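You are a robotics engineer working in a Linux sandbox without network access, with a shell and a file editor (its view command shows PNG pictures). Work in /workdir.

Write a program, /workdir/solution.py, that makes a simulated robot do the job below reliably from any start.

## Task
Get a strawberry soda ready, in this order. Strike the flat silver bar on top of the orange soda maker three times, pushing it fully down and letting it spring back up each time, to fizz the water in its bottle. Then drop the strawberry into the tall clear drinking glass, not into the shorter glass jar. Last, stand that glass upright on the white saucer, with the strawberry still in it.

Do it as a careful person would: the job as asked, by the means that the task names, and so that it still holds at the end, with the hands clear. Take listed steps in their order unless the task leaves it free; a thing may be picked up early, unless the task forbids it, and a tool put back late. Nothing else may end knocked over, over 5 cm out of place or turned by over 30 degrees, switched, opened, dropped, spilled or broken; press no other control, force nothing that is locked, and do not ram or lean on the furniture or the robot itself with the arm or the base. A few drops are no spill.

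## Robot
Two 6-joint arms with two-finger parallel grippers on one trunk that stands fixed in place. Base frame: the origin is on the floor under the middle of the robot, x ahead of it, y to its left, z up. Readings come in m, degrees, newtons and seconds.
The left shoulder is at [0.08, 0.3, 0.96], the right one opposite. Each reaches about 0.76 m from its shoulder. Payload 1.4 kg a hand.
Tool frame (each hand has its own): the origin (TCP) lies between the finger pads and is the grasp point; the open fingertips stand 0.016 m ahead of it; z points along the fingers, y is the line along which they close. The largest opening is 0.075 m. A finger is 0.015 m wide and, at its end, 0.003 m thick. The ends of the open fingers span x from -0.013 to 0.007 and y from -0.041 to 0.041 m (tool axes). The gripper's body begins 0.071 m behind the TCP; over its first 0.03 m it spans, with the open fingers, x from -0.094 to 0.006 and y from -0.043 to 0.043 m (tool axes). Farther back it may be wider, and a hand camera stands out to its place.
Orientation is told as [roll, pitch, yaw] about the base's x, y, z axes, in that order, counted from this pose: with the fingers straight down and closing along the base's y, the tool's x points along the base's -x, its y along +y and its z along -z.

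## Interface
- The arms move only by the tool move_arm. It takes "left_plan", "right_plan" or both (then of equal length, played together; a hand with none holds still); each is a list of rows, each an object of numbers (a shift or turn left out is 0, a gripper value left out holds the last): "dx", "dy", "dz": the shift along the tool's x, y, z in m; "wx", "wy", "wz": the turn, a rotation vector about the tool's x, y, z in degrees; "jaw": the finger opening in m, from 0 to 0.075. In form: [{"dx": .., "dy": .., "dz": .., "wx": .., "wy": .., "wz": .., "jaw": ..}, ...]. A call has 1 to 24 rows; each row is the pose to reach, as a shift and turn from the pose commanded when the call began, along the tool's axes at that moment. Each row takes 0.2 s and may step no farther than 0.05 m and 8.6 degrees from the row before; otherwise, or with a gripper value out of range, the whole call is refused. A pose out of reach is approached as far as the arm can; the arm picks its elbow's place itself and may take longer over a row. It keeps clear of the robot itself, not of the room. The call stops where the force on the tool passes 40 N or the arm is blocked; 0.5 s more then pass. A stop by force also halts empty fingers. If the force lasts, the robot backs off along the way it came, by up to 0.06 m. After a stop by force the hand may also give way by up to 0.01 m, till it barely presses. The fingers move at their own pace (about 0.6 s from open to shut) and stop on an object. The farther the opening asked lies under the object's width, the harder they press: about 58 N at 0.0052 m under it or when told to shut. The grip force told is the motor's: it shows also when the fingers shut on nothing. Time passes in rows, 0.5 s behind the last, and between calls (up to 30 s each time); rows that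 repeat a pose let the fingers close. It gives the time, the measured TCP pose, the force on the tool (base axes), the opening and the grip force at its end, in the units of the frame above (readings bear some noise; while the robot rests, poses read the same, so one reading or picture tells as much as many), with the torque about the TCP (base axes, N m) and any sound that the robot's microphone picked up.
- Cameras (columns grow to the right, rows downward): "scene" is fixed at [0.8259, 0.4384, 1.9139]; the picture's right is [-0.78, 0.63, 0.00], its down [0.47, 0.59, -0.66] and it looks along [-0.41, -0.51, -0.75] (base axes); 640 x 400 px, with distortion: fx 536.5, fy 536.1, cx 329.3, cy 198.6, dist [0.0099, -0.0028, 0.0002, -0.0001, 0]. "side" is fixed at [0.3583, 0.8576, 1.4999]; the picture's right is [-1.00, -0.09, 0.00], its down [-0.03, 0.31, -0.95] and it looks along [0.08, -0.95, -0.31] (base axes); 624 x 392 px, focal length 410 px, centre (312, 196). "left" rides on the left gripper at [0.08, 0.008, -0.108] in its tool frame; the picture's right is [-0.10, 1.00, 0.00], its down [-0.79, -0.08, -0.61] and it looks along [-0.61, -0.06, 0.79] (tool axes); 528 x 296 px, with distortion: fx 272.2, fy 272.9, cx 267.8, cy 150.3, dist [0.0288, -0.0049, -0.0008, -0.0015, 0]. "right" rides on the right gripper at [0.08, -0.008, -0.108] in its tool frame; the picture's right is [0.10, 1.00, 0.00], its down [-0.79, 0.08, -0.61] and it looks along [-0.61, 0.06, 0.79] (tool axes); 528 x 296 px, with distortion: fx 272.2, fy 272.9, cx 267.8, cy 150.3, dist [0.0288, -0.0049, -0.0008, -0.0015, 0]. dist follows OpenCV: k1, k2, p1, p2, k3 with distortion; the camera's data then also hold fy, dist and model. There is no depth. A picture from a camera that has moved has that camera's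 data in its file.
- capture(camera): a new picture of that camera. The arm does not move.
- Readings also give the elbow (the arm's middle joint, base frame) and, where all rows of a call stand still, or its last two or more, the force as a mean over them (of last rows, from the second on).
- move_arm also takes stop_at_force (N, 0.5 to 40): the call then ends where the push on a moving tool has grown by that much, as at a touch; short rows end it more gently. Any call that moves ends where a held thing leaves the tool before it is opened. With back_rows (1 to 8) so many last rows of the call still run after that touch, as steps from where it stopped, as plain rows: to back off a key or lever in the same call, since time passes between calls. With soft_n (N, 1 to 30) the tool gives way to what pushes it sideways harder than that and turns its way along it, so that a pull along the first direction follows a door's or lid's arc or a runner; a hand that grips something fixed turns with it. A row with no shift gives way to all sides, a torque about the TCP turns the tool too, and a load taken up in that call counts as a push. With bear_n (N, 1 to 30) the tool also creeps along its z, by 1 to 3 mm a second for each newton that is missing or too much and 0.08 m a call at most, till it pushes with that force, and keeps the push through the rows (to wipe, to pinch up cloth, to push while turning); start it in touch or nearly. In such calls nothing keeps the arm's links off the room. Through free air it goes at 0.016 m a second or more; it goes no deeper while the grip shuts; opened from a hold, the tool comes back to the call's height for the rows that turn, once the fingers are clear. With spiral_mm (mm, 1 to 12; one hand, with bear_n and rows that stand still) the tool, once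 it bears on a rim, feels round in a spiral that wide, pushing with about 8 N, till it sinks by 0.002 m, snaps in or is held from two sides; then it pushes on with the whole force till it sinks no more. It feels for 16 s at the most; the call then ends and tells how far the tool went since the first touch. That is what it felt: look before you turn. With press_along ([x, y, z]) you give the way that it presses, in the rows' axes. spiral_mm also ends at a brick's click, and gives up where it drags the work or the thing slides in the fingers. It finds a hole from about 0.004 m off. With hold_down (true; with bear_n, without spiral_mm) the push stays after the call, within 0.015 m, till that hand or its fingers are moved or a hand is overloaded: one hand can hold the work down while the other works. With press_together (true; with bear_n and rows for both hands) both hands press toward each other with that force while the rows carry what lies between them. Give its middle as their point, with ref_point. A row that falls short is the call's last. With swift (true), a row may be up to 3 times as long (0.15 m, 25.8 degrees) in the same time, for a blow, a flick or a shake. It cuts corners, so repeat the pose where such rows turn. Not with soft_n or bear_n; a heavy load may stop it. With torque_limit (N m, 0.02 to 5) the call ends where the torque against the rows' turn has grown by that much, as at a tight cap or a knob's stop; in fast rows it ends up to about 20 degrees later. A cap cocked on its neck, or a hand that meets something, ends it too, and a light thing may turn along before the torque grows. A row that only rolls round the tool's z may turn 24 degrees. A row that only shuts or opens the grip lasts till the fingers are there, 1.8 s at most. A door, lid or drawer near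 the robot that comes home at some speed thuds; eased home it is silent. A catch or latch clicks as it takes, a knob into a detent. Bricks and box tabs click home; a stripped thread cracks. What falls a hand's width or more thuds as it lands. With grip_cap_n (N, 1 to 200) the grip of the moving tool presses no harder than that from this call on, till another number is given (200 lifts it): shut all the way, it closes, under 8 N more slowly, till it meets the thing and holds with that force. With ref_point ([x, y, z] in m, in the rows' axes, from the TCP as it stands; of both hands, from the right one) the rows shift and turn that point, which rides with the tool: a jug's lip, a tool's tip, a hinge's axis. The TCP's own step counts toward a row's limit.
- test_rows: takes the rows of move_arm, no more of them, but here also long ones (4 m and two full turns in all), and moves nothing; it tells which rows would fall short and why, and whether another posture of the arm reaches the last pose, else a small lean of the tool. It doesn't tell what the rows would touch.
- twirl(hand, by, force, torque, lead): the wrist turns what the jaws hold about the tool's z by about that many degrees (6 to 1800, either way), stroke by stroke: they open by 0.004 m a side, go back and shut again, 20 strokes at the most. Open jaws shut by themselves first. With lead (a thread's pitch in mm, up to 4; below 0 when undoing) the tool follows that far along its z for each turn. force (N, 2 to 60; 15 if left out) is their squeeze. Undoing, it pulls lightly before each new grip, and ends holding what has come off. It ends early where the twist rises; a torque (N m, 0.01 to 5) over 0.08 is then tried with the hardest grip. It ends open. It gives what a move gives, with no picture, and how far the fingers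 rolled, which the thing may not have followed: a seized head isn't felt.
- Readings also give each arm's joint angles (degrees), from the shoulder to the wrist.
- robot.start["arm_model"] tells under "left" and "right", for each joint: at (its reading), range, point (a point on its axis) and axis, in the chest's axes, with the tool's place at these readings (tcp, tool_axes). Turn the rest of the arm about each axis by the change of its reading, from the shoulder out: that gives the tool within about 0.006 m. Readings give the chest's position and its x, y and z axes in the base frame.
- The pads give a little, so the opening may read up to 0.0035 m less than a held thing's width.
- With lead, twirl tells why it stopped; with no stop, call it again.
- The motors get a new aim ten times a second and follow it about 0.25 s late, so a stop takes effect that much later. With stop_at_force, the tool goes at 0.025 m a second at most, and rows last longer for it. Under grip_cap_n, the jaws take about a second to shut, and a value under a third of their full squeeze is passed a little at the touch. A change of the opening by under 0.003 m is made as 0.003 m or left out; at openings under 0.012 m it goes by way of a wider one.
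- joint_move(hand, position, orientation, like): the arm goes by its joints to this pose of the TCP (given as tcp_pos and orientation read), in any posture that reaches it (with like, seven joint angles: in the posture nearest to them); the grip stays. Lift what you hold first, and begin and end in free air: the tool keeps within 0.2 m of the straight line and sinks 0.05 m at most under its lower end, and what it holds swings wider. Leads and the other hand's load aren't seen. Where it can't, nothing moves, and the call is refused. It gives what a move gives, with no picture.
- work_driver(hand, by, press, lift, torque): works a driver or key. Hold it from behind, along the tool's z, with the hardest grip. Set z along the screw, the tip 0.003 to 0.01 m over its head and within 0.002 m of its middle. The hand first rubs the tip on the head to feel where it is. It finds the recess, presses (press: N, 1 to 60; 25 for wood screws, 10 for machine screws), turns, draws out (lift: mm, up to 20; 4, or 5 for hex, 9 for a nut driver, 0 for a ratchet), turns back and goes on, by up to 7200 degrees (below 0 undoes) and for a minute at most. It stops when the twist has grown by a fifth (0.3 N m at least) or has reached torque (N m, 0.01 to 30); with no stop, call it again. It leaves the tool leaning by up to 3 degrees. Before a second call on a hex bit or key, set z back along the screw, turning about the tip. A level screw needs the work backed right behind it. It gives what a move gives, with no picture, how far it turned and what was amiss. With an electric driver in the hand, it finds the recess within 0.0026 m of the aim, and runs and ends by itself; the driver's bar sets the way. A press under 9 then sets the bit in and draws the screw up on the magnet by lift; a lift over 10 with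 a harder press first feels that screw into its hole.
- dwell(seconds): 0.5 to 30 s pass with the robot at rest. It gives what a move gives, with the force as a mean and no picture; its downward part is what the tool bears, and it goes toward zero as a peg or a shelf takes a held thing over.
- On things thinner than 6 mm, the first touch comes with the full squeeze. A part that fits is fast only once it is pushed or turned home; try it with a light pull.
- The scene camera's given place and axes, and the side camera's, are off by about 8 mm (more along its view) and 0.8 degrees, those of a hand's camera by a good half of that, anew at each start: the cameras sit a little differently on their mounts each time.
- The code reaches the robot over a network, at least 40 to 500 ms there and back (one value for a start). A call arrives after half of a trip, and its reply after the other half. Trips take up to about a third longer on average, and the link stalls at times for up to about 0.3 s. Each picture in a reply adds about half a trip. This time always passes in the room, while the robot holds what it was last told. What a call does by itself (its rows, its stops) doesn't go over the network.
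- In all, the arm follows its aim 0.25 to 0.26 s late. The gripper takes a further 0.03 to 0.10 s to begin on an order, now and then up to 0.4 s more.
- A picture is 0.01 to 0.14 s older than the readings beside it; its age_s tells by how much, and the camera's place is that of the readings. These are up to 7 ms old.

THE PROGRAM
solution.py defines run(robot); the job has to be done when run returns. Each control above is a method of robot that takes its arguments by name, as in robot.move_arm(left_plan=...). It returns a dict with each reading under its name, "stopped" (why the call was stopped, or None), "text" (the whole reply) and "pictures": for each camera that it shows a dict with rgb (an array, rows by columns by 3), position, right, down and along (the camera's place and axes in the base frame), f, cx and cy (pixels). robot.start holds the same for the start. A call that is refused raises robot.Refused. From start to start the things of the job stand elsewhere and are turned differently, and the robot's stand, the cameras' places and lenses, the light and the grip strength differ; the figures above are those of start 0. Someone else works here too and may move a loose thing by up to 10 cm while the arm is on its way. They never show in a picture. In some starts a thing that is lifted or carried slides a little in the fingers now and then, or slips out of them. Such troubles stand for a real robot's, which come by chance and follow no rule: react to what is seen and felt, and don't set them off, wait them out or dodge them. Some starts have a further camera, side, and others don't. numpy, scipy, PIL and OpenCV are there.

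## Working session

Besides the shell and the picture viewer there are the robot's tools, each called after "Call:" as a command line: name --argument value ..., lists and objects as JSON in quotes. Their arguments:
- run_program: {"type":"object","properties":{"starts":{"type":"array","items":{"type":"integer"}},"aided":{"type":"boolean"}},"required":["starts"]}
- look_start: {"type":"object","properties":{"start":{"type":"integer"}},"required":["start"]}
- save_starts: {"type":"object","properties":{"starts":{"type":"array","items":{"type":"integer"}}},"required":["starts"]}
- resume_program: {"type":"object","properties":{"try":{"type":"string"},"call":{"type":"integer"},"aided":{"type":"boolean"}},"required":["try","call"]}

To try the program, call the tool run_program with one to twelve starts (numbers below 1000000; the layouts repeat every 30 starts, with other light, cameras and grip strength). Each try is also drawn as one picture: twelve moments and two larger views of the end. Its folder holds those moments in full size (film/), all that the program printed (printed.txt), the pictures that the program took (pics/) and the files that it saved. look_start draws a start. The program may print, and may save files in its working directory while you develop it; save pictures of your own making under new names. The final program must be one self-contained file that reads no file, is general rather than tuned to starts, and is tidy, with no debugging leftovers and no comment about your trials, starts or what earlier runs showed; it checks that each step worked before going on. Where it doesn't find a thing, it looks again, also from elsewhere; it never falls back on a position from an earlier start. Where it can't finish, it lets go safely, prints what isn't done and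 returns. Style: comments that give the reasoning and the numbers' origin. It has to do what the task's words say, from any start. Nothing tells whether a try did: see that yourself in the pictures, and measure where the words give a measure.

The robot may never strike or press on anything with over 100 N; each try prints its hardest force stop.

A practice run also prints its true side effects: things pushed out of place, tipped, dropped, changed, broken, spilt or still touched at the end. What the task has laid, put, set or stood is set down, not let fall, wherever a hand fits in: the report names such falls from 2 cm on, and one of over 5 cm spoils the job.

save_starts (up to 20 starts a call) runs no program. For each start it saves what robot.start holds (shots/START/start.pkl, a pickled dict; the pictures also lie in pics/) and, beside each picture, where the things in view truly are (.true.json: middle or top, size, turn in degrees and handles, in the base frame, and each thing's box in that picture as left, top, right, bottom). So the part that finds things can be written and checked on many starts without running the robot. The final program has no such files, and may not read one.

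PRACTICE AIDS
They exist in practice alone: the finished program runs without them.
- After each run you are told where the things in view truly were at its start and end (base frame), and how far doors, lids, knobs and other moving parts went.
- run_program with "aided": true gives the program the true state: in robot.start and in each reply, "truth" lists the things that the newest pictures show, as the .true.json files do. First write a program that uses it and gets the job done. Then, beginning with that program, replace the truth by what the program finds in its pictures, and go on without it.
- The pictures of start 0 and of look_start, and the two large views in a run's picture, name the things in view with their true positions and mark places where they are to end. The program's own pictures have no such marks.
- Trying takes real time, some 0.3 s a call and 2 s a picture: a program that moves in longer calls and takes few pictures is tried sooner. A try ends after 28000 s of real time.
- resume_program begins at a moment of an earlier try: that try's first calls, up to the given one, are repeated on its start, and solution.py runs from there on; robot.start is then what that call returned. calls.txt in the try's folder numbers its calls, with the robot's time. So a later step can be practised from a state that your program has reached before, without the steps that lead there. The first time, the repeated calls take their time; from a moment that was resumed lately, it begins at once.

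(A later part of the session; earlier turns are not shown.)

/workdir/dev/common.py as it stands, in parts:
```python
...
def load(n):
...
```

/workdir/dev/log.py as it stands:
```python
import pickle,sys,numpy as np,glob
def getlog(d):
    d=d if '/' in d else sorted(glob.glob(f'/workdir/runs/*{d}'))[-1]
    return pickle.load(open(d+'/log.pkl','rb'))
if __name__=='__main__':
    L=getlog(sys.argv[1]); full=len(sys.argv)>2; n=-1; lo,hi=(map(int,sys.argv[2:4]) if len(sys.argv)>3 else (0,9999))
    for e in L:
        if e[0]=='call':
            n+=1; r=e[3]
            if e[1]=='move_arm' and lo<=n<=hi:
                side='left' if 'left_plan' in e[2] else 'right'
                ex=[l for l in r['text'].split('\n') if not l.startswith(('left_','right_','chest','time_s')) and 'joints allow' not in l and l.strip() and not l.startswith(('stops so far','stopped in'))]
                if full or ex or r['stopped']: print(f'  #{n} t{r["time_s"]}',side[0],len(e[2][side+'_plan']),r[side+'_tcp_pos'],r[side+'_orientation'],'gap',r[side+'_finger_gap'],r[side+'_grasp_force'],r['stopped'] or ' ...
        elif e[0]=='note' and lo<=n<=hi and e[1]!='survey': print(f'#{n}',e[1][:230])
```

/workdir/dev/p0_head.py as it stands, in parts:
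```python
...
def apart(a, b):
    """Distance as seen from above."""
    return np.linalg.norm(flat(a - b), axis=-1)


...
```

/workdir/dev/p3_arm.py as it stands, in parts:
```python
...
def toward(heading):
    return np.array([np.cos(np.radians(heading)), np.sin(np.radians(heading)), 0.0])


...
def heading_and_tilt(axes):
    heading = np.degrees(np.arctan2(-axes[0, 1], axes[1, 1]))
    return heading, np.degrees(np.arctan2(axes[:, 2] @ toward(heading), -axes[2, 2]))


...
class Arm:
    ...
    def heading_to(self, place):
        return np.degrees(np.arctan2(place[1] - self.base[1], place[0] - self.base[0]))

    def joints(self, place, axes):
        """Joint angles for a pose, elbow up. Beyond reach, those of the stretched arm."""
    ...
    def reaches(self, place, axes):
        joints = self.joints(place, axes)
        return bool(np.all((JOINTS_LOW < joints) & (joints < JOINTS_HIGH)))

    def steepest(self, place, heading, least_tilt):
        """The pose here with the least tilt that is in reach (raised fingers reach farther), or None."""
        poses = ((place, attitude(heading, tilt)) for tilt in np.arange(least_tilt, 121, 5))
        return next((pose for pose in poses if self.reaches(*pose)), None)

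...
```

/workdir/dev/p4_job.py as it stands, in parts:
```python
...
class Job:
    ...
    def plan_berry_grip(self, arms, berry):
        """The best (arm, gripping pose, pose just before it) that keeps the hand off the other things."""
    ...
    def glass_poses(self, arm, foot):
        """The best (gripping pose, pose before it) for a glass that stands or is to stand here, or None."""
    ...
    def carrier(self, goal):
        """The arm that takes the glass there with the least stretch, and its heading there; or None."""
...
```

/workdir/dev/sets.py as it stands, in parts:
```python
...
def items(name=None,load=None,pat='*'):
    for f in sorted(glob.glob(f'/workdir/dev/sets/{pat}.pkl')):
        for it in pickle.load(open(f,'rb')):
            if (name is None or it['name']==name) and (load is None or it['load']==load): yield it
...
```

```bash
cd /workdir/dev && sed -n 330,645p p4_job.py; cat devtail.py; cat ed.py
```

```text
        # In free air the aim sinks up to 0.007 more than the hand does; beyond that, the tips have touched.
        for _ in range(8):
            if arm.place[2] > goal[2] - 0.004 and arm.aim[0][2] - arm.place[2] > sag - 0.008:
                arm.shift(arm.place - 0.004 * UP)
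        # Fingers that shut on the counter jam and then lurch, which crushes the berry. A light touch
        # can't be felt, but a hand that has risen by more than its links flex is free.
        lowest = arm.place[2]
        note('lowest', arm.place - goal, arm.aim[0][2] - arm.place[2] - sag)  #DEV
        for _ in range(16):
            if arm.place[2] > lowest + 0.0008:
                return
            arm.shift(arm.place + 0.002 * UP)
        raise Setback("the hand is caught")

    def pick_berry(self):
        plan = self.plan_berry_grip(self.arms, self.places[BERRY])
        berry = self.inspect(BERRY, plan and plan[0])[0].place
        if apart(berry, self.places[GLASS]) < GLASS_RADIUS:
            raise Setback("the strawberry seems to be in the glass after all")
        plan = self.plan_berry_grip([self.working], berry) or self.plan_berry_grip(self.arms, berry)
        # Once dropped or pushed it lies on its side, and rolls away unless taken from above.
        if plan is None or self.handled and apart(berry, self.places[GLASS]) < 0.11:
            self.put_glass_aside()
            raise Setback("the glass was in the way")
        arm, grip, before = plan
        note('berry plan', arm.side, heading_and_tilt(grip[1]), arm.heading_to(grip[0]))  #DEV
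        self.travel(arm, *arm.over(*before), jaw=BERRY_JAW)
        arm.line(before[0] + 0.01 * UP, before[1])
        sag = arm.aim[0][2] - arm.place[2]
        goal = grip[0] + self.expect(arm.look(), BERRY, berry, 0.03).place - berry
        arm.settle(goal - 0.025 * grip[1][:, 2], within=0.004)
        self.misses.append(heading_and_tilt(grip[1])[0])
        # Two good looks from this close agree within 0.006; more means that one of them has misjudged it.
        goal = grip[0] + self.expect(arm.look(), BERRY, berry + goal - grip[0], 0.008).place - berry
        # To the pads it is 0.0263 across as it stands, and up to 0.0305 once it has been pushed over.
        widest, self.handled = 0.0305 if self.handled else 0.0263, True
        self.straddle(arm, goal, sag)
        note('straddle', arm.place - goal)  #DEV
        arm.pinch(BERRY, 5, 0.02, widest)  # 5 N is under the 7 N that would dent it
        # Held by its ends it tends to squirt out, so other headings are tried first.
        if arm.gap > 0.028 and len(self.misses) < 3:
            arm.release(BERRY_JAW)
            raise Setback("the strawberry lies lengthwise between the fingers")
        # It goes straight up at first, for the counter's edge may be close behind it.
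        arm.shift(arm.place + 0.03 * UP, pace=0.015)
        self.misses = []

    def lay_berry(self, arm, spots):
        """Lay the berry on the first of these spots that the hand gets at."""
        for spot in spots:
            plan = self.plan_berry_grip([arm], spot)
            if plan:
                _, grip, before = plan
                self.travel(arm, *arm.over(*before))
                arm.line(*before)
                arm.settle(grip[0] + 0.006 * UP, within=0.004)
                arm.release(BERRY_JAW)
                self.places[BERRY] = spot
                return
        raise Unfinished("there is no room to lay the strawberry down")

    def release_berry(self, arm):
        """Bring the berry just over the rim and let go, if the glass is still seen under it."""
        glass, _ = self.inspect(GLASS, arm)
        heading = arm.heading_to(glass.place) + self.swerve
        # At 25 degrees or more, the gripper's body hardly juts out beyond the glass.
        pose = arm.steepest(flat(glass.point(GLASS_HEIGHT * UP)) + (TRAVEL_HEIGHT + 0.01) * UP, heading, 25)
        if pose is None or heading_and_tilt(pose[1])[1] > 75:
            self.lay_berry(arm, self.free_spots(GLASS, SAUCER))
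            raise Setback("the glass is out of this arm's reach")
        arm.glide(*pose)
        arm.settle(glass.point((GLASS_HEIGHT + 0.035) * UP) - arm.axes @ BERRY_PAD, within=0.003)
        glass = self.expect(arm.look(), GLASS, glass.place, 0.025)
        arm.settle(glass.point((GLASS_HEIGHT + 0.035) * UP) - arm.axes @ BERRY_PAD, within=0.005)
        arm.release(arm.gap + 0.015)

    def see_berry_in(self, glass, view):
        self.berry_in = False
        for berry in find_berries(view, glass.place, 0.1):
            # Where the line of sight meets the level at which a berry lies in the glass. Inside,
            # that is within 0.014 of the axis; outside, 0.036 or more from it.
            ray, up = berry.place + BERRY_RADIUS * UP - view.eye, glass.axes[:, 2]
            middle = glass.point((GLASS_FLOOR + BERRY_RADIUS) * UP)
            off = np.linalg.norm(view.eye + ray * ((middle - view.eye) @ up) / (ray @ up) - middle)
            note('in glass?', off, berry.score)  #DEV
            if off < 0.026 and berry.score > 0.3:
                self.berry_in, self.places[BERRY] = True, glass.place
        return self.berry_in

    def drop_berry(self):
        arm = next((arm for arm in self.arms if arm.load), None)
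        if arm is None:
            if self.see_berry_in(*self.inspect(GLASS)):
                return True
            self.pick_berry()
            arm = self.working
        try:
            self.release_berry(arm)
        finally:
            self.places[BERRY] = flat(arm.place) + COUNTER * UP  # whether it was let go or slipped out
        return False

    # The glass

    def glass_poses(self, arm, foot):
        """The best (gripping pose, pose before it) for a glass that stands or is to stand here, or None."""
        best, least = None, np.inf
        for swerve, tilt in itertools.product(range(-60, 61, 10), (50, 55, 60)):
            heading = arm.heading_to(foot) + swerve
            grip = foot + GLASS_WAIST * UP, attitude(heading, tilt)
            before = grip[0] - 0.065 * toward(heading), grip[1]
            cost = abs(swerve - self.swerve) / 40 + abs(tilt - 55) / 10
            # Sagging under the glass, the hand is aimed up to 0.025 higher than it carries.
            if cost > least or not (arm.reaches(grip[0] + (CARRY_LIFT + 0.025) * UP, grip[1])
                                    and arm.reaches(*before) and arm.over(*before)):
                continue
            room = self.clearance(arm, [grip, before], WIDE_OPEN, foot, SAUCER)
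            cost += 100 * max(0.02 - room, 0)
            if room > 0.002 and cost < least:
                best, least = (grip, before), cost
        return best

    def carrier(self, goal):
        """The arm that takes the glass there with the least stretch, and its heading there; or None."""
        glass = self.places[GLASS]
        for arm in sorted(self.arms, key=lambda arm: max(apart(arm.base, glass), apart(arm.base, goal))):
            poses = self.glass_poses(arm, glass) and self.glass_poses(arm, goal)
            if poses:
                return arm, heading_and_tilt(poses[0][1])[0]
        return None

    def sight_saucer(self, arm, heading):
        """See the saucer from about the pose that will stand the glass on it, where the arm errs alike."""
        planned = self.places[SAUCER]
        saucer, _ = self.inspect(SAUCER, arm)
        if apart(saucer.place, planned) > 0.04:
            raise Setback("the saucer isn't where it was")
        for back, swerve in itertools.product((0.075, 0.115), (0, -15, 15, -30, 30)):
            # Any closer or higher, and the saucer leaves the picture.
            low = (saucer.place - back * toward(heading + swerve) + (GLASS_WAIST + 0.015) * UP,
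                   attitude(heading + swerve, 55))
            if (arm.reaches(*low) and arm.over(*low)
                    and self.clearance(arm, [low], WIDE_OPEN, saucer.place, GLASS) > 0.02):
                self.travel(arm, *arm.over(*low))
                arm.line(*low)
                return self.expect(arm.look(), SAUCER, saucer.place, 0.03)
        return saucer

    def grip_glass(self, arm):
        """Slide the open fingers round the glass, with 0.004 to spare a side, and shut them."""
        planned = self.inspect(GLASS, arm)[0].place
        poses = self.glass_poses(arm, planned)
        if poses is None:
            raise Setback("the glass is out of this arm's reach")
        grip, before = poses
        self.travel(arm, *arm.over(*before))
        arm.line(before[0] + 0.005 * UP, before[1])
        self.at_glass = True
        for back in (0.055, 0.04, 0.0):
            glass = self.expect(arm.look(), GLASS, planned, 0.035)
            arm.settle(glass.point(GLASS_WAIST * UP) - back * unit(grip[0] - before[0]), within=0.0015 if back else 0.004)
        arm.grip(GLASS, 25, 0.06, 0.074)
        # The fingers have centred it between them.
        self.hold = Hold((glass.place - arm.place) @ arm.axes * [1, 0, 1], heading_and_tilt(arm.axes)[1])

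    def carry_glass(self, arm, goal, heading):
        """Lift the glass and take it over the goal, in short hops with a look before each."""
        start = flat(arm.place + arm.axes @ self.hold.foot) + self.places[GLASS][2] * UP
        # The appliances stand at the back, so it goes sideways at the nearer of the two distances.
        near, far = sorted((start, goal), key=lambda place: place[0])
        corners = np.array([start, [near[0], far[1], far[2]], goal])
        count = 2 + int(np.abs(goal - start).sum() / 0.06)
        for place, turn in zip(along(corners, count), np.linspace(heading_and_tilt(arm.axes)[0], heading, count)):
            if self.berry_in:
                self.hold.watch(arm)
            arm.settle(*self.hold.pose(place + CARRY_LIFT * UP, turn), within=0.008)
            if self.berry_in and apart(place, self.places[SAUCER]) > SAUCER_RADIUS + GLASS_RADIUS + 0.02:
                self.places[GLASS] = place  # the latest spot where it can be put down

    def lower_glass(self, arm, place, heading):
        """Bring the glass from its carrying height down onto this place."""
        if self.berry_in:
            self.hold.watch(arm)
        arm.settle(*self.hold.pose(place + 0.03 * UP, heading), within=0.003)
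        over = self.hold.pose(place + 0.015 * UP, heading)
        arm.shift(*over)
        self.touch_down(arm, *over)

    @staticmethod
    def touch_down(arm, over, axes):
        """Sink straight down from this pose till what is under the glass has taken its weight."""
        # The glass weighs the hand down by up to 0.02, so the aim goes on that far after the touch.
        sag = arm.aim[0][2] - arm.place[2]
        for _ in range(14):
            arm.shift(flat(over) + (arm.place[2] - 0.007) * UP, axes)
            note('lower', arm.place[2] - over[2] + 0.015, arm.aim[0] - arm.place, heading_and_tilt(arm.axes), arm.gap)  #DEV
            if arm.aim[0][2] - arm.place[2] < sag - 0.022:
                break

    def leave_glass(self, arm):
        arm.release(WIDE_OPEN)
        self.at_glass = False
        arm.shift(arm.place - 0.07 * toward(heading_and_tilt(arm.axes)[0]), pace=0.012)

    def stand_glass(self, arm, spot, heading):
        """Stand the held glass on a bare spot of the counter."""
        self.carry_glass(arm, spot, heading)
        self.lower_glass(arm, spot, heading)
        self.places[GLASS] = spot
        self.leave_glass(arm)

    def put_glass_aside(self):
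        """Stand the glass near the middle, where it is in nothing's way and both arms reach it."""
        for spot in self.free_spots(BERRY, SAUCER):
            carrier = self.carrier(spot)
            if carrier:
                self.grip_glass(carrier[0])
                return self.stand_glass(carrier[0], spot, carrier[1])
        raise Unfinished("no hand can get at the glass")

    def place_glass(self):
        glass, view = self.inspect(GLASS)
        if not self.see_berry_in(glass, view):
            self.persist(self.drop_berry)
            return False
        if apart(glass.place, self.places[SAUCER]) < 0.05:
            # The glass stands flat within 0.014 of the saucer's middle; beyond, it leans on the slope.
            saucer = self.spot(view, SAUCER, glass.place)
            note('on saucer?', saucer and apart(saucer.place, glass.place))  #DEV
            if saucer and apart(saucer.place, glass.place) < 0.014:
                return True
        if not any(self.glass_poses(arm, self.places[SAUCER]) for arm in self.arms):
            self.inspect(SAUCER)
            raise Setback("no hand can get at the saucer")
        carrier = self.carrier(self.places[SAUCER])
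        if carrier is None:
            self.put_glass_aside()
            return False
        arm, heading = carrier
        saucer = self.sight_saucer(arm, heading)
        self.grip_glass(arm)
        self.carry_glass(arm, saucer.place, heading)
        self.lower_glass(arm, saucer.point(SAUCER_FLOOR * UP), heading)
        # Only this low does the camera see the saucer again, half of it and through the glass.
        self.expect(arm.look().trust(saucer), SAUCER, saucer.place, 0.018)
        self.places[GLASS] = self.places[BERRY] = saucer.place
        self.leave_glass(arm)
        return False

    # The whole

    def put_glass_back(self):
        """A glass that a setback has left in the hand goes down where that is safe, or else where it is."""
        arm = self.working
        if arm is None or arm.load != GLASS:
            return
        self.hold.setbacks += 1
        # With no berry in it to watch, a slide shows only when the glass meets the counter and stops the arm.
        if self.berry_in and self.hold.setbacks < 5:
            return self.stand_glass(arm, self.places[GLASS], heading_and_tilt(arm.axes)[0])
        self.places[GLASS] = flat(arm.place + arm.axes @ self.hold.foot) + COUNTER * UP
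        with contextlib.suppress(Setback):  # a stop on the way down means that it stands, too
            self.touch_down(arm, arm.place, arm.axes)
        self.leave_glass(arm)

    def draw_back(self):
        """A low, empty hand opens and draws back the way it came."""
        arm = self.working
        if arm is None or arm.load:
            return
        if self.at_glass:
            self.leave_glass(arm)
        elif arm.place[2] < COUNTER + GLASS_HEIGHT:
            arm.release(np.clip(arm.gap, BERRY_JAW, WIDE_OPEN))
            arm.shift(arm.place - 0.03 * arm.axes[:, 2])

    def persist(self, step):
        """Repeat a step till it sees that it is done."""
        trouble, self.swerve = "it doesn't look done", 0
        for _ in range(12):
            try:
                self.put_glass_back()
                if step():
                    return
            except Setback as setback:
                trouble = setback
                note('SETBACK', setback)  #DEV
                with contextlib.suppress(Setback):
                    self.draw_back()
        raise Unfinished(trouble)

    def finish(self):
        """Put down the berry if it is still held, and take the hands away."""
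        for arm in self.arms:
            if arm.load == BERRY:
                self.lay_berry(arm, [self.places[BERRY], *self.free_spots(GLASS, SAUCER)])
        if self.working:
            self.park()
        return True


def run(robot):
    job = Job(robot)
    steps = [("find the things", job.get_ready), ("strike the bar three times", job.fizz),
             ("drop the strawberry into the glass", job.drop_berry),
             ("stand the glass on the saucer", job.place_glass)]
    try:
        while steps:
            job.persist(steps[0][1])
            steps.pop(0)
    except (Unfinished, robot.Refused) as trouble:
        print(f"Not done: {'; '.join(name for name, _ in steps)} ({trouble}).")
    try:
        job.persist(job.finish)
    except (Unfinished, robot.Refused) as trouble:
        print(f"The hands aren't clear ({trouble}).")


# ---- development harness ----
import pickle, traceback, time
_LOG = []; _T = {}
def _fmt(x):
    if isinstance(x, (float, np.floating)): return f'{x:.4f}'
    if isinstance(x, np.ndarray): return str(x.round(4).tolist())
    if isinstance(x, dict): return '{' + ', '.join(f'{k}: {_fmt(v)}' for k, v in x.items()) + '}'
    if isinstance(x, (list, tuple)): return '[' + ', '.join(map(_fmt, x)) + ']'
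    return str(x)
_NAMES = {'glass': 'water glass', 'saucer': 'saucer', 'strawberry': 'strawberry', 'soda maker': 'soda maker lever'}
def note(*a, view=None, found=None):
    extra = ''
    if view is not None:
        _LOG.append(('spot', a[0], dict(eye=view.eye, picture=view.picture, open=np.packbits(view.open), doubt=view.doubt), [vars(f) for f in found], dict(_T)))
        if _NAMES.get(a[0]) in _T: extra = ' true ' + str(_T[_NAMES[a[0]]]['centre'])
    _LOG.append(('note', ' '.join(map(_fmt, a)) + extra))
def lever(): return _T.get('soda maker lever', {}).get('now')
RESCUE = False
def rescue(view, name, near, reach, found):
    if not RESCUE or name not in (GLASS, SAUCER) or _NAMES[name] not in _T: return found
    c = np.array(_T[_NAMES[name]]['centre']) - [0, 0, 0.055 if name == GLASS else 0.012]
    good = bool(found) and found[0].score >= ENOUGH[name] * max(found[0].share, 0.5)
    if good and apart(found[0].place, c) < 0.04: return found
    if apart(c, near) > 0.04:
        if good: note('RESCUE false', name)
        return []
    note('RESCUE', name); found = FINDERS[name](view, c, 0.02)
    for f in found: f.score = 1
    return found
class _Robot:
    def __init__(s, r): s.r = r; s.start = r.start; s.Refused = r.Refused; s.n = 0; _LOG.append(('call', 'start', {}, r.start)); s.truth(r.start)
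    def truth(s, reply): _T.update({t['name']: t for t in reply.get('truth', [])})
    def __getattr__(s, name):
        def call(**kw):
            reply = getattr(s.r, name)(**kw); s.n += 1; s.truth(reply); _LOG.append(('call', name, kw, reply))
            return reply
        return call
_run = run
def run(robot):
    t0 = time.process_time()
    try: _run(_Robot(robot))
    except Exception: print(traceback.format_exc())
    finally:
        print('cpu', round(time.process_time() - t0)); pickle.dump(_LOG, open('log.pkl', 'wb'))
def sub(f,a,b):
    f='/workdir/dev/'+f; s=open(f).read(); assert s.count(a)==1,(f,a,s.count(a)); open(f,'w').write(s.replace(a,b))
def between(f,a,b,new):
    f='/workdir/dev/'+f; s=open(f).read(); assert s.count(a)==1,(f,a,s.count(a)); i=s.index(a); j=s.index(b,i+1) if b else len(s); open(f,'w').write(s[:i]+new+s[j:])
```

```bash
cd /workdir/dev && cat mods.py; cat t80.py; cat t95.py; ls ../shots | tr '\n' ' '; grep -n "BAR_END" p2_find.py | head; python3 - <<'E'
import json,glob
f=sorted(glob.glob('/workdir/shots/1/pics/*.true.json'))
print(f)
for t in json.load(open(f[0])) if isinstance(json.load(open(f[0])),list) else json.load(open(f[0])).items():
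    print(str(t)[:400])
E
```

```text
import warnings; warnings.simplefilter('ignore')
import glob
for f in sorted(glob.glob('/workdir/dev/p[0-9]_*.py')): exec(compile(open(f).read(),f,'exec'))
import sys,glob,os,numpy as np
from log import getlog
from scipy.spatial.transform import Rotation as Ro
FD=np.diag([-1.,1,-1])
def pose(r,s): return np.array(r[s+'_tcp_pos']),Ro.from_euler('xyz',r[s+'_orientation'],degrees=True).as_matrix()@FD
def tilt(a): return np.degrees(np.arccos(-a[2,2]))
for d in sorted(sum([glob.glob(f'/workdir/runs/{p}_start*') for p in sys.argv[1:]],[])):
    if not os.path.exists(d+'/log.pkl'): continue
    try: L=getlog(d)
    except Exception: continue
    calls=[e for e in L if e[0]=='call']
    if not calls or calls[0][1]!='start': continue
    aim={s:pose(calls[0][3],s) for s in ('left','right')}; exact={s:True for s in aim}; out=[]
    for n,e in enumerate(calls):
        if e[1]!='move_arm': continue
        s='left' if 'left_plan' in e[2] else 'right'; row=e[2][s+'_plan'][-1]; r=e[3]
        o,a=aim[s]; new=(o+a@[row.get(k,0) for k in('dx','dy','dz')], a@Ro.from_rotvec([row.get(k,0) for k in('wx','wy','wz')],degrees=True).as_matrix())
        p,b=pose(r,s)
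        if e[2].get('swift') and exact[s]:
            lev=[t.get('now') for t in r.get('truth',[]) if 'lever' in t['name']]
            lag=(p-new[0])*1000; p0=pose(calls[n-1][3],s)[0] if calls[n-1][1]=='move_arm' else p
            st=r['stopped'] or ''; kind='F' if 'force' in st else 'B' if 'blocked' in st else '-'
            out.append(f"{kind} dn{(o[2]-new[0][2])*1000:.0f} sag{(o[2]-p0[2])*1000:.0f} lag{lag[2]:.0f}/{np.linalg.norm(lag):.0f} dt{tilt(b)-tilt(new[1]):.0f} e{r[s+'_joint angles'][3]:.0f} Fz{r[s+'_force'][2]:.0f} L{lev[0] if lev else '?'}")
        if r['stopped'] or 'out of reach' in r['text']: aim[s]=(p,b); exact[s]=False
        else: aim[s]=new
    if out: print(d.split('/')[-1],' | '.join(out))
# first closings on the berry: duration, rise in the closing, result
import sys,glob,os,numpy as np
from log import getlog
for d in sorted(sum([glob.glob(f'/workdir/runs/{p}_start*') for p in sys.argv[1:]],[])):
    if not os.path.exists(d+'/log.pkl'): continue
    try: L=getlog(d)
    except Exception: continue
    calls=[]; out=[]; flag=False
    for e in L:
        if e[0]=='note' and e[1].startswith('straddle'): flag=True
        if e[0]=='call':
            calls.append(e)
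            if flag and e[1]=='move_arm':
                flag=False; s='left' if 'left_plan' in e[2] else 'right'; r=e[3]; zs=[c[3][s+'_tcp_pos'][2] for c in calls[-12:] if c[1]=='move_arm']; lo=min(zs[:-1])
                p=calls[-2][3]; trip=p['time_s']-calls[-3][3].get('time_s',0)
                out.append(f"#{len(calls)-1} dur {r['time_s']-p['time_s']-trip:.1f} risen {1000*(zs[-2]-lo):.1f} then {1000*(zs[-1]-zs[-2]):+.1f} gap {r[s+'_finger_gap']} {r[s+'_grasp_force']}N e{r[s+'_joint angles'][3]:.0f}")
    print(d.split('/')[-1],' | '.join(out))
0 1 10 11 12 13 14 15 16 17 18 19 2 20 21 22 23 24 25 26 27 28 29 3 30 31 32 33 34 35 36 37 38 39 4 5 6 7 8 9 249:BAR_END = np.array([-0.09, 0.0, 0.362])  # on top of the bar, 0.01 from its free end
['/workdir/shots/1/pics/000_left.true.json', '/workdir/shots/1/pics/000_right.true.json', '/workdir/shots/1/pics/000_scene.true.json', '/workdir/shots/1/pics/000_side.true.json']
('time_s', 0.0)
('things', [{'name': 'soda maker lever', 'centre': [0.766, 0.22, 1.245], 'handles': [[0.69, 0.22, 1.252]], 'moves': 'turns', 'axis': [0.0, -1.0, 0.0], 'pivot': [0.83, 0.22, 1.235], 'now': -0.0, 'shut_open': [0.0, 8.0]}, {'name': 'strawberry', 'centre': [0.416, 0.127, 0.905], 'size': [0.027, 0.027, 0.031], 'yaw': -113.0, 'tilt': 0, 'foot_top_z': [0.89, 0.921], 'box': [21, 293, 42, 303]}, {'name': '
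```

```bash
cd /workdir/dev && cat > t96.py <<'E'
from mods import *
import json,glob,pickle
class R: start=pickle.load(open('/workdir/shots/0/start.pkl','rb'))
arms=[Arm(R,s) for s in BASES]
rows=[]
for k in range(40):
    for f in glob.glob(f'/workdir/shots/{k}/pics/*.true.json'):
        t=[t for t in json.load(open(f))['things'] if 'lever' in t['name']]
        if t: rows.append((k,np.array(t[0]['handles'][0]))); break
def plan(bar,lim,h,look):
    JOINTS_LOW[2]=np.radians(lim)
    arm=min(arms,key=lambda a:apart(a.base,bar)); heading=arm.heading_to(bar)
    b=arm.steepest(bar-look*toward(heading)-0.015*UP,heading,65)
    for beyond in (0.008,0.002,-0.004):
        r=arm.steepest(bar+beyond*toward(heading)+h*UP,heading,100)
        if r and heading_and_tilt(r[1])[1]<118: break
    if r is None: return 'NONE'
    e=lambda p:np.degrees(arm.joints(*p)[2])
    pre=(r[0]-0.08*toward(heading),r[1])
    return f"look t{heading_and_tilt(b[1])[1]:.0f} e{e(b):.0f} | b{beyond*1000:+.0f} t{heading_and_tilt(r[1])[1]:.0f} e{e(r):.0f} pre{arm.reaches(*pre)} w{np.degrees(arm.joints(*pre)[3]):.0f}"
for k,h in sorted(rows,key=lambda r:-min(apart(b,r[1]) for b in BASES.values()))[:14]+rows[:6]:
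    bar=h+[0,0,0.006]
    print(k,h,plan(bar,35,0.058,0.1),'||',plan(bar,45,0.046,0.11))
for bar in ([0.70,0.222,1.275],[0.705,0.0,1.27],[0.70,0.05,1.27]):
    bar=np.array(bar); print(bar,plan(bar,35,0.058,0.1),'||',plan(bar,45,0.046,0.11))
E
python3 t96.py; sed -n 245,282p p2_find.py
```

```text
11 [0.64  0.02  1.252] look t75 e49 | b+8 t110 e41 preTrue w-20 || look t75 e53 | b+8 t110 e47 preTrue w-23
15 [0.64  0.02  1.252] look t75 e49 | b+8 t110 e41 preTrue w-20 || look t75 e53 | b+8 t110 e47 preTrue w-23
19 [0.64  0.02  1.252] look t75 e49 | b+8 t110 e41 preTrue w-20 || look t75 e53 | b+8 t110 e47 preTrue w-23
22 [0.64  0.02  1.252] look t75 e49 | b+8 t110 e41 preTrue w-20 || look t75 e53 | b+8 t110 e47 preTrue w-23
23 [0.64  0.02  1.252] look t75 e49 | b+8 t110 e41 preTrue w-20 || look t75 e53 | b+8 t110 e47 preTrue w-23
26 [0.64  0.02  1.252] look t75 e49 | b+8 t110 e41 preTrue w-20 || look t75 e53 | b+8 t110 e47 preTrue w-23
3 [0.69  0.17  1.252] look t75 e49 | b+8 t110 e41 preTrue w-20 || look t75 e54 | b+8 t110 e47 preTrue w-23
4 [0.69  0.17  1.252] look t75 e49 | b+8 t110 e41 preTrue w-20 || look t75 e54 | b+8 t110 e47 preTrue w-23
7 [0.69  0.17  1.252] look t75 e49 | b+8 t110 e41 preTrue w-20 || look t75 e54 | b+8 t110 e47 preTrue w-23
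8 [0.69  0.17  1.252] look t75 e49 | b+8 t110 e41 preTrue w-20 || look t75 e54 | b+8 t110 e47 preTrue w-23
12 [0.69  0.17  1.252] look t75 e49 | b+8 t110 e41 preTrue w-20 || look t75 e54 | b+8 t110 e47 preTrue w-23
21 [0.69  0.17  1.252] look t75 e49 | b+8 t110 e41 preTrue w-20 || look t75 e54 | b+8 t110 e47 preTrue w-23
25 [0.69  0.17  1.252] look t75 e49 | b+8 t110 e41 preTrue w-20 || look t75 e54 | b+8 t110 e47 preTrue w-23
33 [0.69  0.17  1.252] look t75 e49 | b+8 t110 e41 preTrue w-20 || look t75 e54 | b+8 t110 e47 preTrue w-23
0 [ 0.64  -0.08   1.252] look t70 e44 | b+8 t105 e46 preTrue w-11 || look t70 e48 | b+8 t105 e52 preTrue w-14
1 [0.69  0.22  1.252] look t75 e53 | b+8 t105 e36 preTrue w-11 || look t75 e57 | b+8 t110 e52 preTrue w-24
2 [ 0.64  -0.08   1.252] look t70 e44 | b+8 t105 e46 preTrue w-11 || look t70 e48 | b+8 t105 e52 preTrue w-14
3 [0.69  0.17  1.252] look t75 e49 | b+8 t110 e41 preTrue w-20 || look t75 e54 | b+8 t110 e47 preTrue w-23
4 [0.69  0.17  1.252] look t75 e49 | b+8 t110 e41 preTrue w-20 || look t75 e54 | b+8 t110 e47 preTrue w-23
5 [ 0.64  -0.08   1.252] look t70 e44 | b+8 t105 e46 preTrue w-11 || look t70 e48 | b+8 t105 e52 preTrue w-14
[0.7   0.222 1.275] look t75 e37 | b+8 t115 e39 preTrue w-26 || look t80 e57 | b+8 t115 e45 preTrue w-29
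[0.705 0.    1.27 ] NONE || NONE
[0.7  0.05 1.27] NONE || NONE
               (pillar(0.066, (0.048, 0.02), (0.048, 0.329)), 1),
               (pillar(-0.05, (0.04, 0.025), (0.04, 0.135), (0.019, 0.27)), 0),
               (block((-0.087, -0.037, 0.27), (0.05, 0.037, 0.329), 0.015), 1),
               (block((-0.1, -0.018, 0.352), (0.065, 0.018, 0.362)), 0)]
BAR_END = np.array([-0.09, 0.0, 0.362])  # on top of the bar, 0.01 from its free end


def find_makers(view, near, reach):
    """Draw the soda maker over the picture, and move it till it covers the orange."""
    orange = cv2.dilate(view.layers["orange"], np.ones((3, 3), np.uint8))  # its edges shine white
    gain = ((np.round(2 * orange) - 1) * view.open).astype(np.float32)
    size = np.count_nonzero(gain > 0)
    if size < 300:
        return []

    def tally(poses):
        """For each pose: the pixels in view that it covers, and of these the orange less the rest."""
        axes = axes_of(poses).transpose(0, 2, 1)
        corners = [np.round(16 * view.project(poses[:, None, :3] + points @ axes)).astype(np.int32)
                   for points, _ in MAKER_PARTS]
        for k in range(len(poses)):
            drawn = np.zeros(gain.shape, np.uint8)
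            for pixels, (_, colour) in zip(corners, MAKER_PARTS):
                cv2.fillConvexPoly(drawn, cv2.convexHull(pixels[k]), colour, cv2.LINE_8, 4)
            drawn &= view.open
            area = cv2.countNonZero(drawn)
            yield area, cv2.mean(gain, drawn)[0] * area

    def score(poses, _=None):
        # Its bottle faces the robot, give or take 0.3 rad.
        covered = np.array([value for _, value in tally(poses)]) / size
        return covered - 0.003 * (oddness(view, poses) + (poses[:, 5] / 0.3) ** 2)

    poses = np.pad(scatter(view, near, reach, 1500), ((0, 0), (0, 1)))
    spread = [0.02, 0.02, 0.012, 0.5 * view.doubt, 0.5 * view.doubt, 0.15]
    pose = refine(score, [poses[np.argmax(score(poses))]], spread, [None] * 4)
    area, value = next(tally(pose))
    return [Sighting(pose[0, :3], axes_of(pose)[0], 0.8 * value / max(area, 1000))]
```

```bash
cd /workdir/dev && cat > t97.py <<'E'
from mods import *
import json,glob,pickle
class R: start=pickle.load(open('/workdir/shots/0/start.pkl','rb'))
def things(k):
    T={}
    for f in glob.glob(f'/workdir/shots/{k}/pics/*.true.json'):
        for t in json.load(open(f))['things']: T[t['name']]=t
    return T
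rng=np.random.default_rng(0)
def feas(job):
    b=job.plan_berry_grip(job.arms,job.places[BERRY])
    g=any(job.glass_poses(a,job.places[GLASS]) for a in job.arms)
    s=any(job.glass_poses(a,job.places[SAUCER]) for a in job.arms)
    c=job.carrier(job.places[SAUCER])
    return b,g,s,c
for k in range(30):
    T=things(k); job=Job(R)
    try:
        job.places={MAKER:np.r_[np.array(T['soda maker lever']['handles'][0][:2])+[0.09,0],COUNTER]}
        for n,m in ((BERRY,'strawberry'),(GLASS,'water glass'),(SAUCER,'saucer')): job.places[n]=np.r_[T[m]['centre'][:2],COUNTER]
    except KeyError as e: print(k,'missing',e); continue
    out=[]
    for lim in (35,45):
        JOINTS_LOW[2]=np.radians(lim)
        b,g,s,c=feas(job)
        e=lambda a,p:round(np.degrees(a.joints(*p)[2]))
        out.append(f"berry {b and (b[0].side[0],round(heading_and_tilt(b[1][1])[1]),e(b[0],b[1]))} g{int(g)} s{int(s)} c{c and (c[0].side[0],e(c[0],job.glass_poses(c[0],job.places[GLASS])[0]),e(c[0],job.glass_poses(c[0],job.places[SAUCER])[0]))}")
    print(k,[job.places[n][:2].round(2).tolist() for n in (BERRY,GLASS,SAUCER)],' || '.join(out))
E
python3 t97.py; python3 - <<'E'
import sys; sys.path.insert(0,'/workdir/dev')
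from log import getlog
L=getlog('/workdir/runs/095_start36')
c=[e for e in L if e[0]=='call' and e[1]=='capture'][0]
print(c[3].keys()); print(c[3]['text'][:600])
E
```

```text
0 [[0.42, -0.13], [0.5, -0.13], [0.48, 0.11]] berry ('r', 40, 122) g1 s1 c('r', 115, 81) || berry ('r', 40, 122) g1 s1 c('r', 115, 81)
1 [[0.42, 0.13], [0.5, 0.1], [0.51, 0.44]] berry ('l', 40, 124) g1 s1 c('l', 114, 117) || berry ('l', 40, 124) g1 s1 c('l', 114, 117)
2 [[0.43, -0.03], [0.51, -0.28], [0.49, 0.15]] berry ('r', 20, 78) g1 s1 c('r', 121, 66) || berry ('r', 20, 78) g1 s1 c('r', 121, 66)
3 [[0.43, 0.16], [0.57, 0.13], [0.52, 0.32]] berry ('l', 20, 97) g1 s1 c('l', 97, 117) || berry ('l', 20, 97) g1 s1 c('l', 97, 117)
4 [[0.46, 0.11], [0.45, -0.01], [0.58, 0.38]] berry ('l', 20, 85) g1 s1 c('l', 108, 102) || berry ('l', 20, 85) g1 s1 c('l', 108, 102)
5 [[0.47, -0.11], [0.52, -0.28], [0.46, 0.14]] berry ('r', 20, 79) g1 s1 c('r', 119, 78) || berry ('r', 20, 79) g1 s1 c('r', 119, 78)
6 [[0.46, 0.26], [0.55, 0.1], [0.49, 0.4]] berry ('l', 20, 97) g1 s1 c('l', 100, 123) || berry ('l', 20, 97) g1 s1 c('l', 100, 123)
7 [[0.57, 0.28], [0.57, 0.15], [0.48, 0.4]] berry ('l', 20, 53) g1 s1 c('l', 100, 126) || berry ('l', 20, 53) g1 s1 c('l', 100, 126)
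8 [[0.45, 0.06], [0.55, -0.07], [0.56, 0.21]] berry ('r', 20, 41) g1 s1 c('l', 70, 105) || berry ('r', 25, 57) g1 s1 c('l', 70, 105)
9 [[0.48, 0.16], [0.52, -0.11], [0.5, 0.32]] berry ('l', 20, 83) g1 s1 c('l', 69, 123) || berry ('l', 20, 83) g1 s1 c('l', 69, 123)
10 [[0.37, 0.15], [0.52, 0.05], [0.49, 0.35]] berry ('l', 20, 112) g1 s1 c('l', 101, 124) || berry ('l', 20, 112) g1 s1 c('l', 101, 124)
11 [[0.47, 0.04], [0.5, -0.14], [0.42, 0.22]] berry ('r', 25, 55) g1 s1 c('l', 68, 137) || berry ('r', 25, 55) g1 s1 c('l', 68, 137)
12 [[0.57, 0.19], [0.5, 0.01], [0.48, 0.38]] berry ('l', 20, 48) g1 s1 c('l', 101, 126) || berry ('l', 20, 48) g1 s1 c('l', 101, 126)
13 [[0.32, 0.09], [0.44, -0.12], [0.4, 0.23]] berry ('r', 20, 73) g1 s1 c('l', 88, 142) || berry ('r', 20, 73) g1 s1 c('l', 88, 142)
14 [[0.47, -0.02], [0.38, -0.16], [0.37, 0.18]] berry ('r', 20, 64) g1 s1 c('l', 90, 143) || berry ('r', 20, 64) g1 s1 c('l', 90, 143)
15 [[0.37, 0.08], [0.51, -0.05], [0.43, 0.21]] berry ('r', 20, 67) g1 s1 c('l', 88, 135) || berry ('r', 20, 67) g1 s1 c('l', 88, 135)
16 [[0.51, -0.06], [0.44, -0.2], [0.43, 0.08]] berry ('r', 20, 56) g1 s1 c('r', 133, 99) || berry ('r', 20, 56) g1 s1 c('r', 133, 99)
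17 [[0.4, 0.24], [0.4, 0.17], [0.51, 0.43]] berry ('l', 45, 117) g1 s1 c('l', 138, 117) || berry ('l', 45, 117) g1 s1 c('l', 138, 117)
18 [[0.54, 0.18], [0.5, 0.06], [0.52, 0.39]] berry ('l', 20, 61) g1 s1 c('l', 107, 116) || berry ('l', 20, 61) g1 s1 c('l', 107, 116)
19 [[0.45, -0.08], [0.39, -0.18], [0.43, 0.18]] berry ('r', 20, 76) g1 s1 c('l', 83, 133) || berry ('r', 20, 76) g1 s1 c('l', 83, 133)
20 [[0.44, -0.01], [0.43, -0.12], [0.4, 0.2]] berry ('r', 20, 64) g1 s1 c('l', 91, 141) || berry ('r', 20, 64) g1 s1 c('l', 91, 141)
21 [[0.5, 0.22], [0.55, 0.0], [0.51, 0.38]] berry ('l', 20, 82) g1 s1 c('l', 88, 120) || berry ('l', 20, 82) g1 s1 c('l', 88, 120)
22 [[0.5, -0.03], [0.39, -0.13], [0.52, 0.11]] berry ('r', 20, 44) g1 s1 c('l', 96, 109) || berry ('r', 25, 57) g1 s1 c('l', 96, 109)
23 [[0.43, -0.0], [0.42, -0.11], [0.49, 0.28]] berry ('r', 20, 64) g1 s1 c('l', 95, 126) || berry ('r', 20, 64) g1 s1 c('l', 95, 126)
24 [[0.47, 0.26], [0.41, 0.09], [0.52, 0.44]] berry ('l', 20, 94) g1 s1 c('l', 130, 114) || berry ('l', 20, 94) g1 s1 c('l', 130, 114)
25 [[0.55, 0.25], [0.47, 0.11], [0.58, 0.38]] berry ('l', 20, 62) g1 s1 c('l', 121, 100) || berry ('l', 20, 62) g1 s1 c('l', 121, 100)
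26 [[0.44, 0.01], [0.44, -0.24], [0.5, 0.15]] berry ('r', 20, 65) g1 s1 c('r', 136, 65) || berry ('r', 20, 65) g1 s1 c('r', 136, 65)
27 [[0.44, -0.03], [0.54, -0.28], [0.52, 0.15]] berry ('r', 20, 76) g1 s1 c('r', 114, 65) || berry ('r', 20, 76) g1 s1 c('r', 114, 65)
28 [[0.54, -0.03], [0.39, -0.21], [0.52, 0.13]] berry ('r', 30, 57) g1 s1 c('l', 75, 110) || berry ('r', 30, 57) g1 s1 c('l', 75, 110)
29 [[0.54, 0.15], [0.54, -0.04], [0.48, 0.39]] berry ('l', 20, 57) g1 s1 c('l', 82, 125) || berry ('l', 20, 57) g1 s1 c('l', 82, 125)
dict_keys(['stopped', 'text', 'taken', 'truth', 'pictures'])
taken
```

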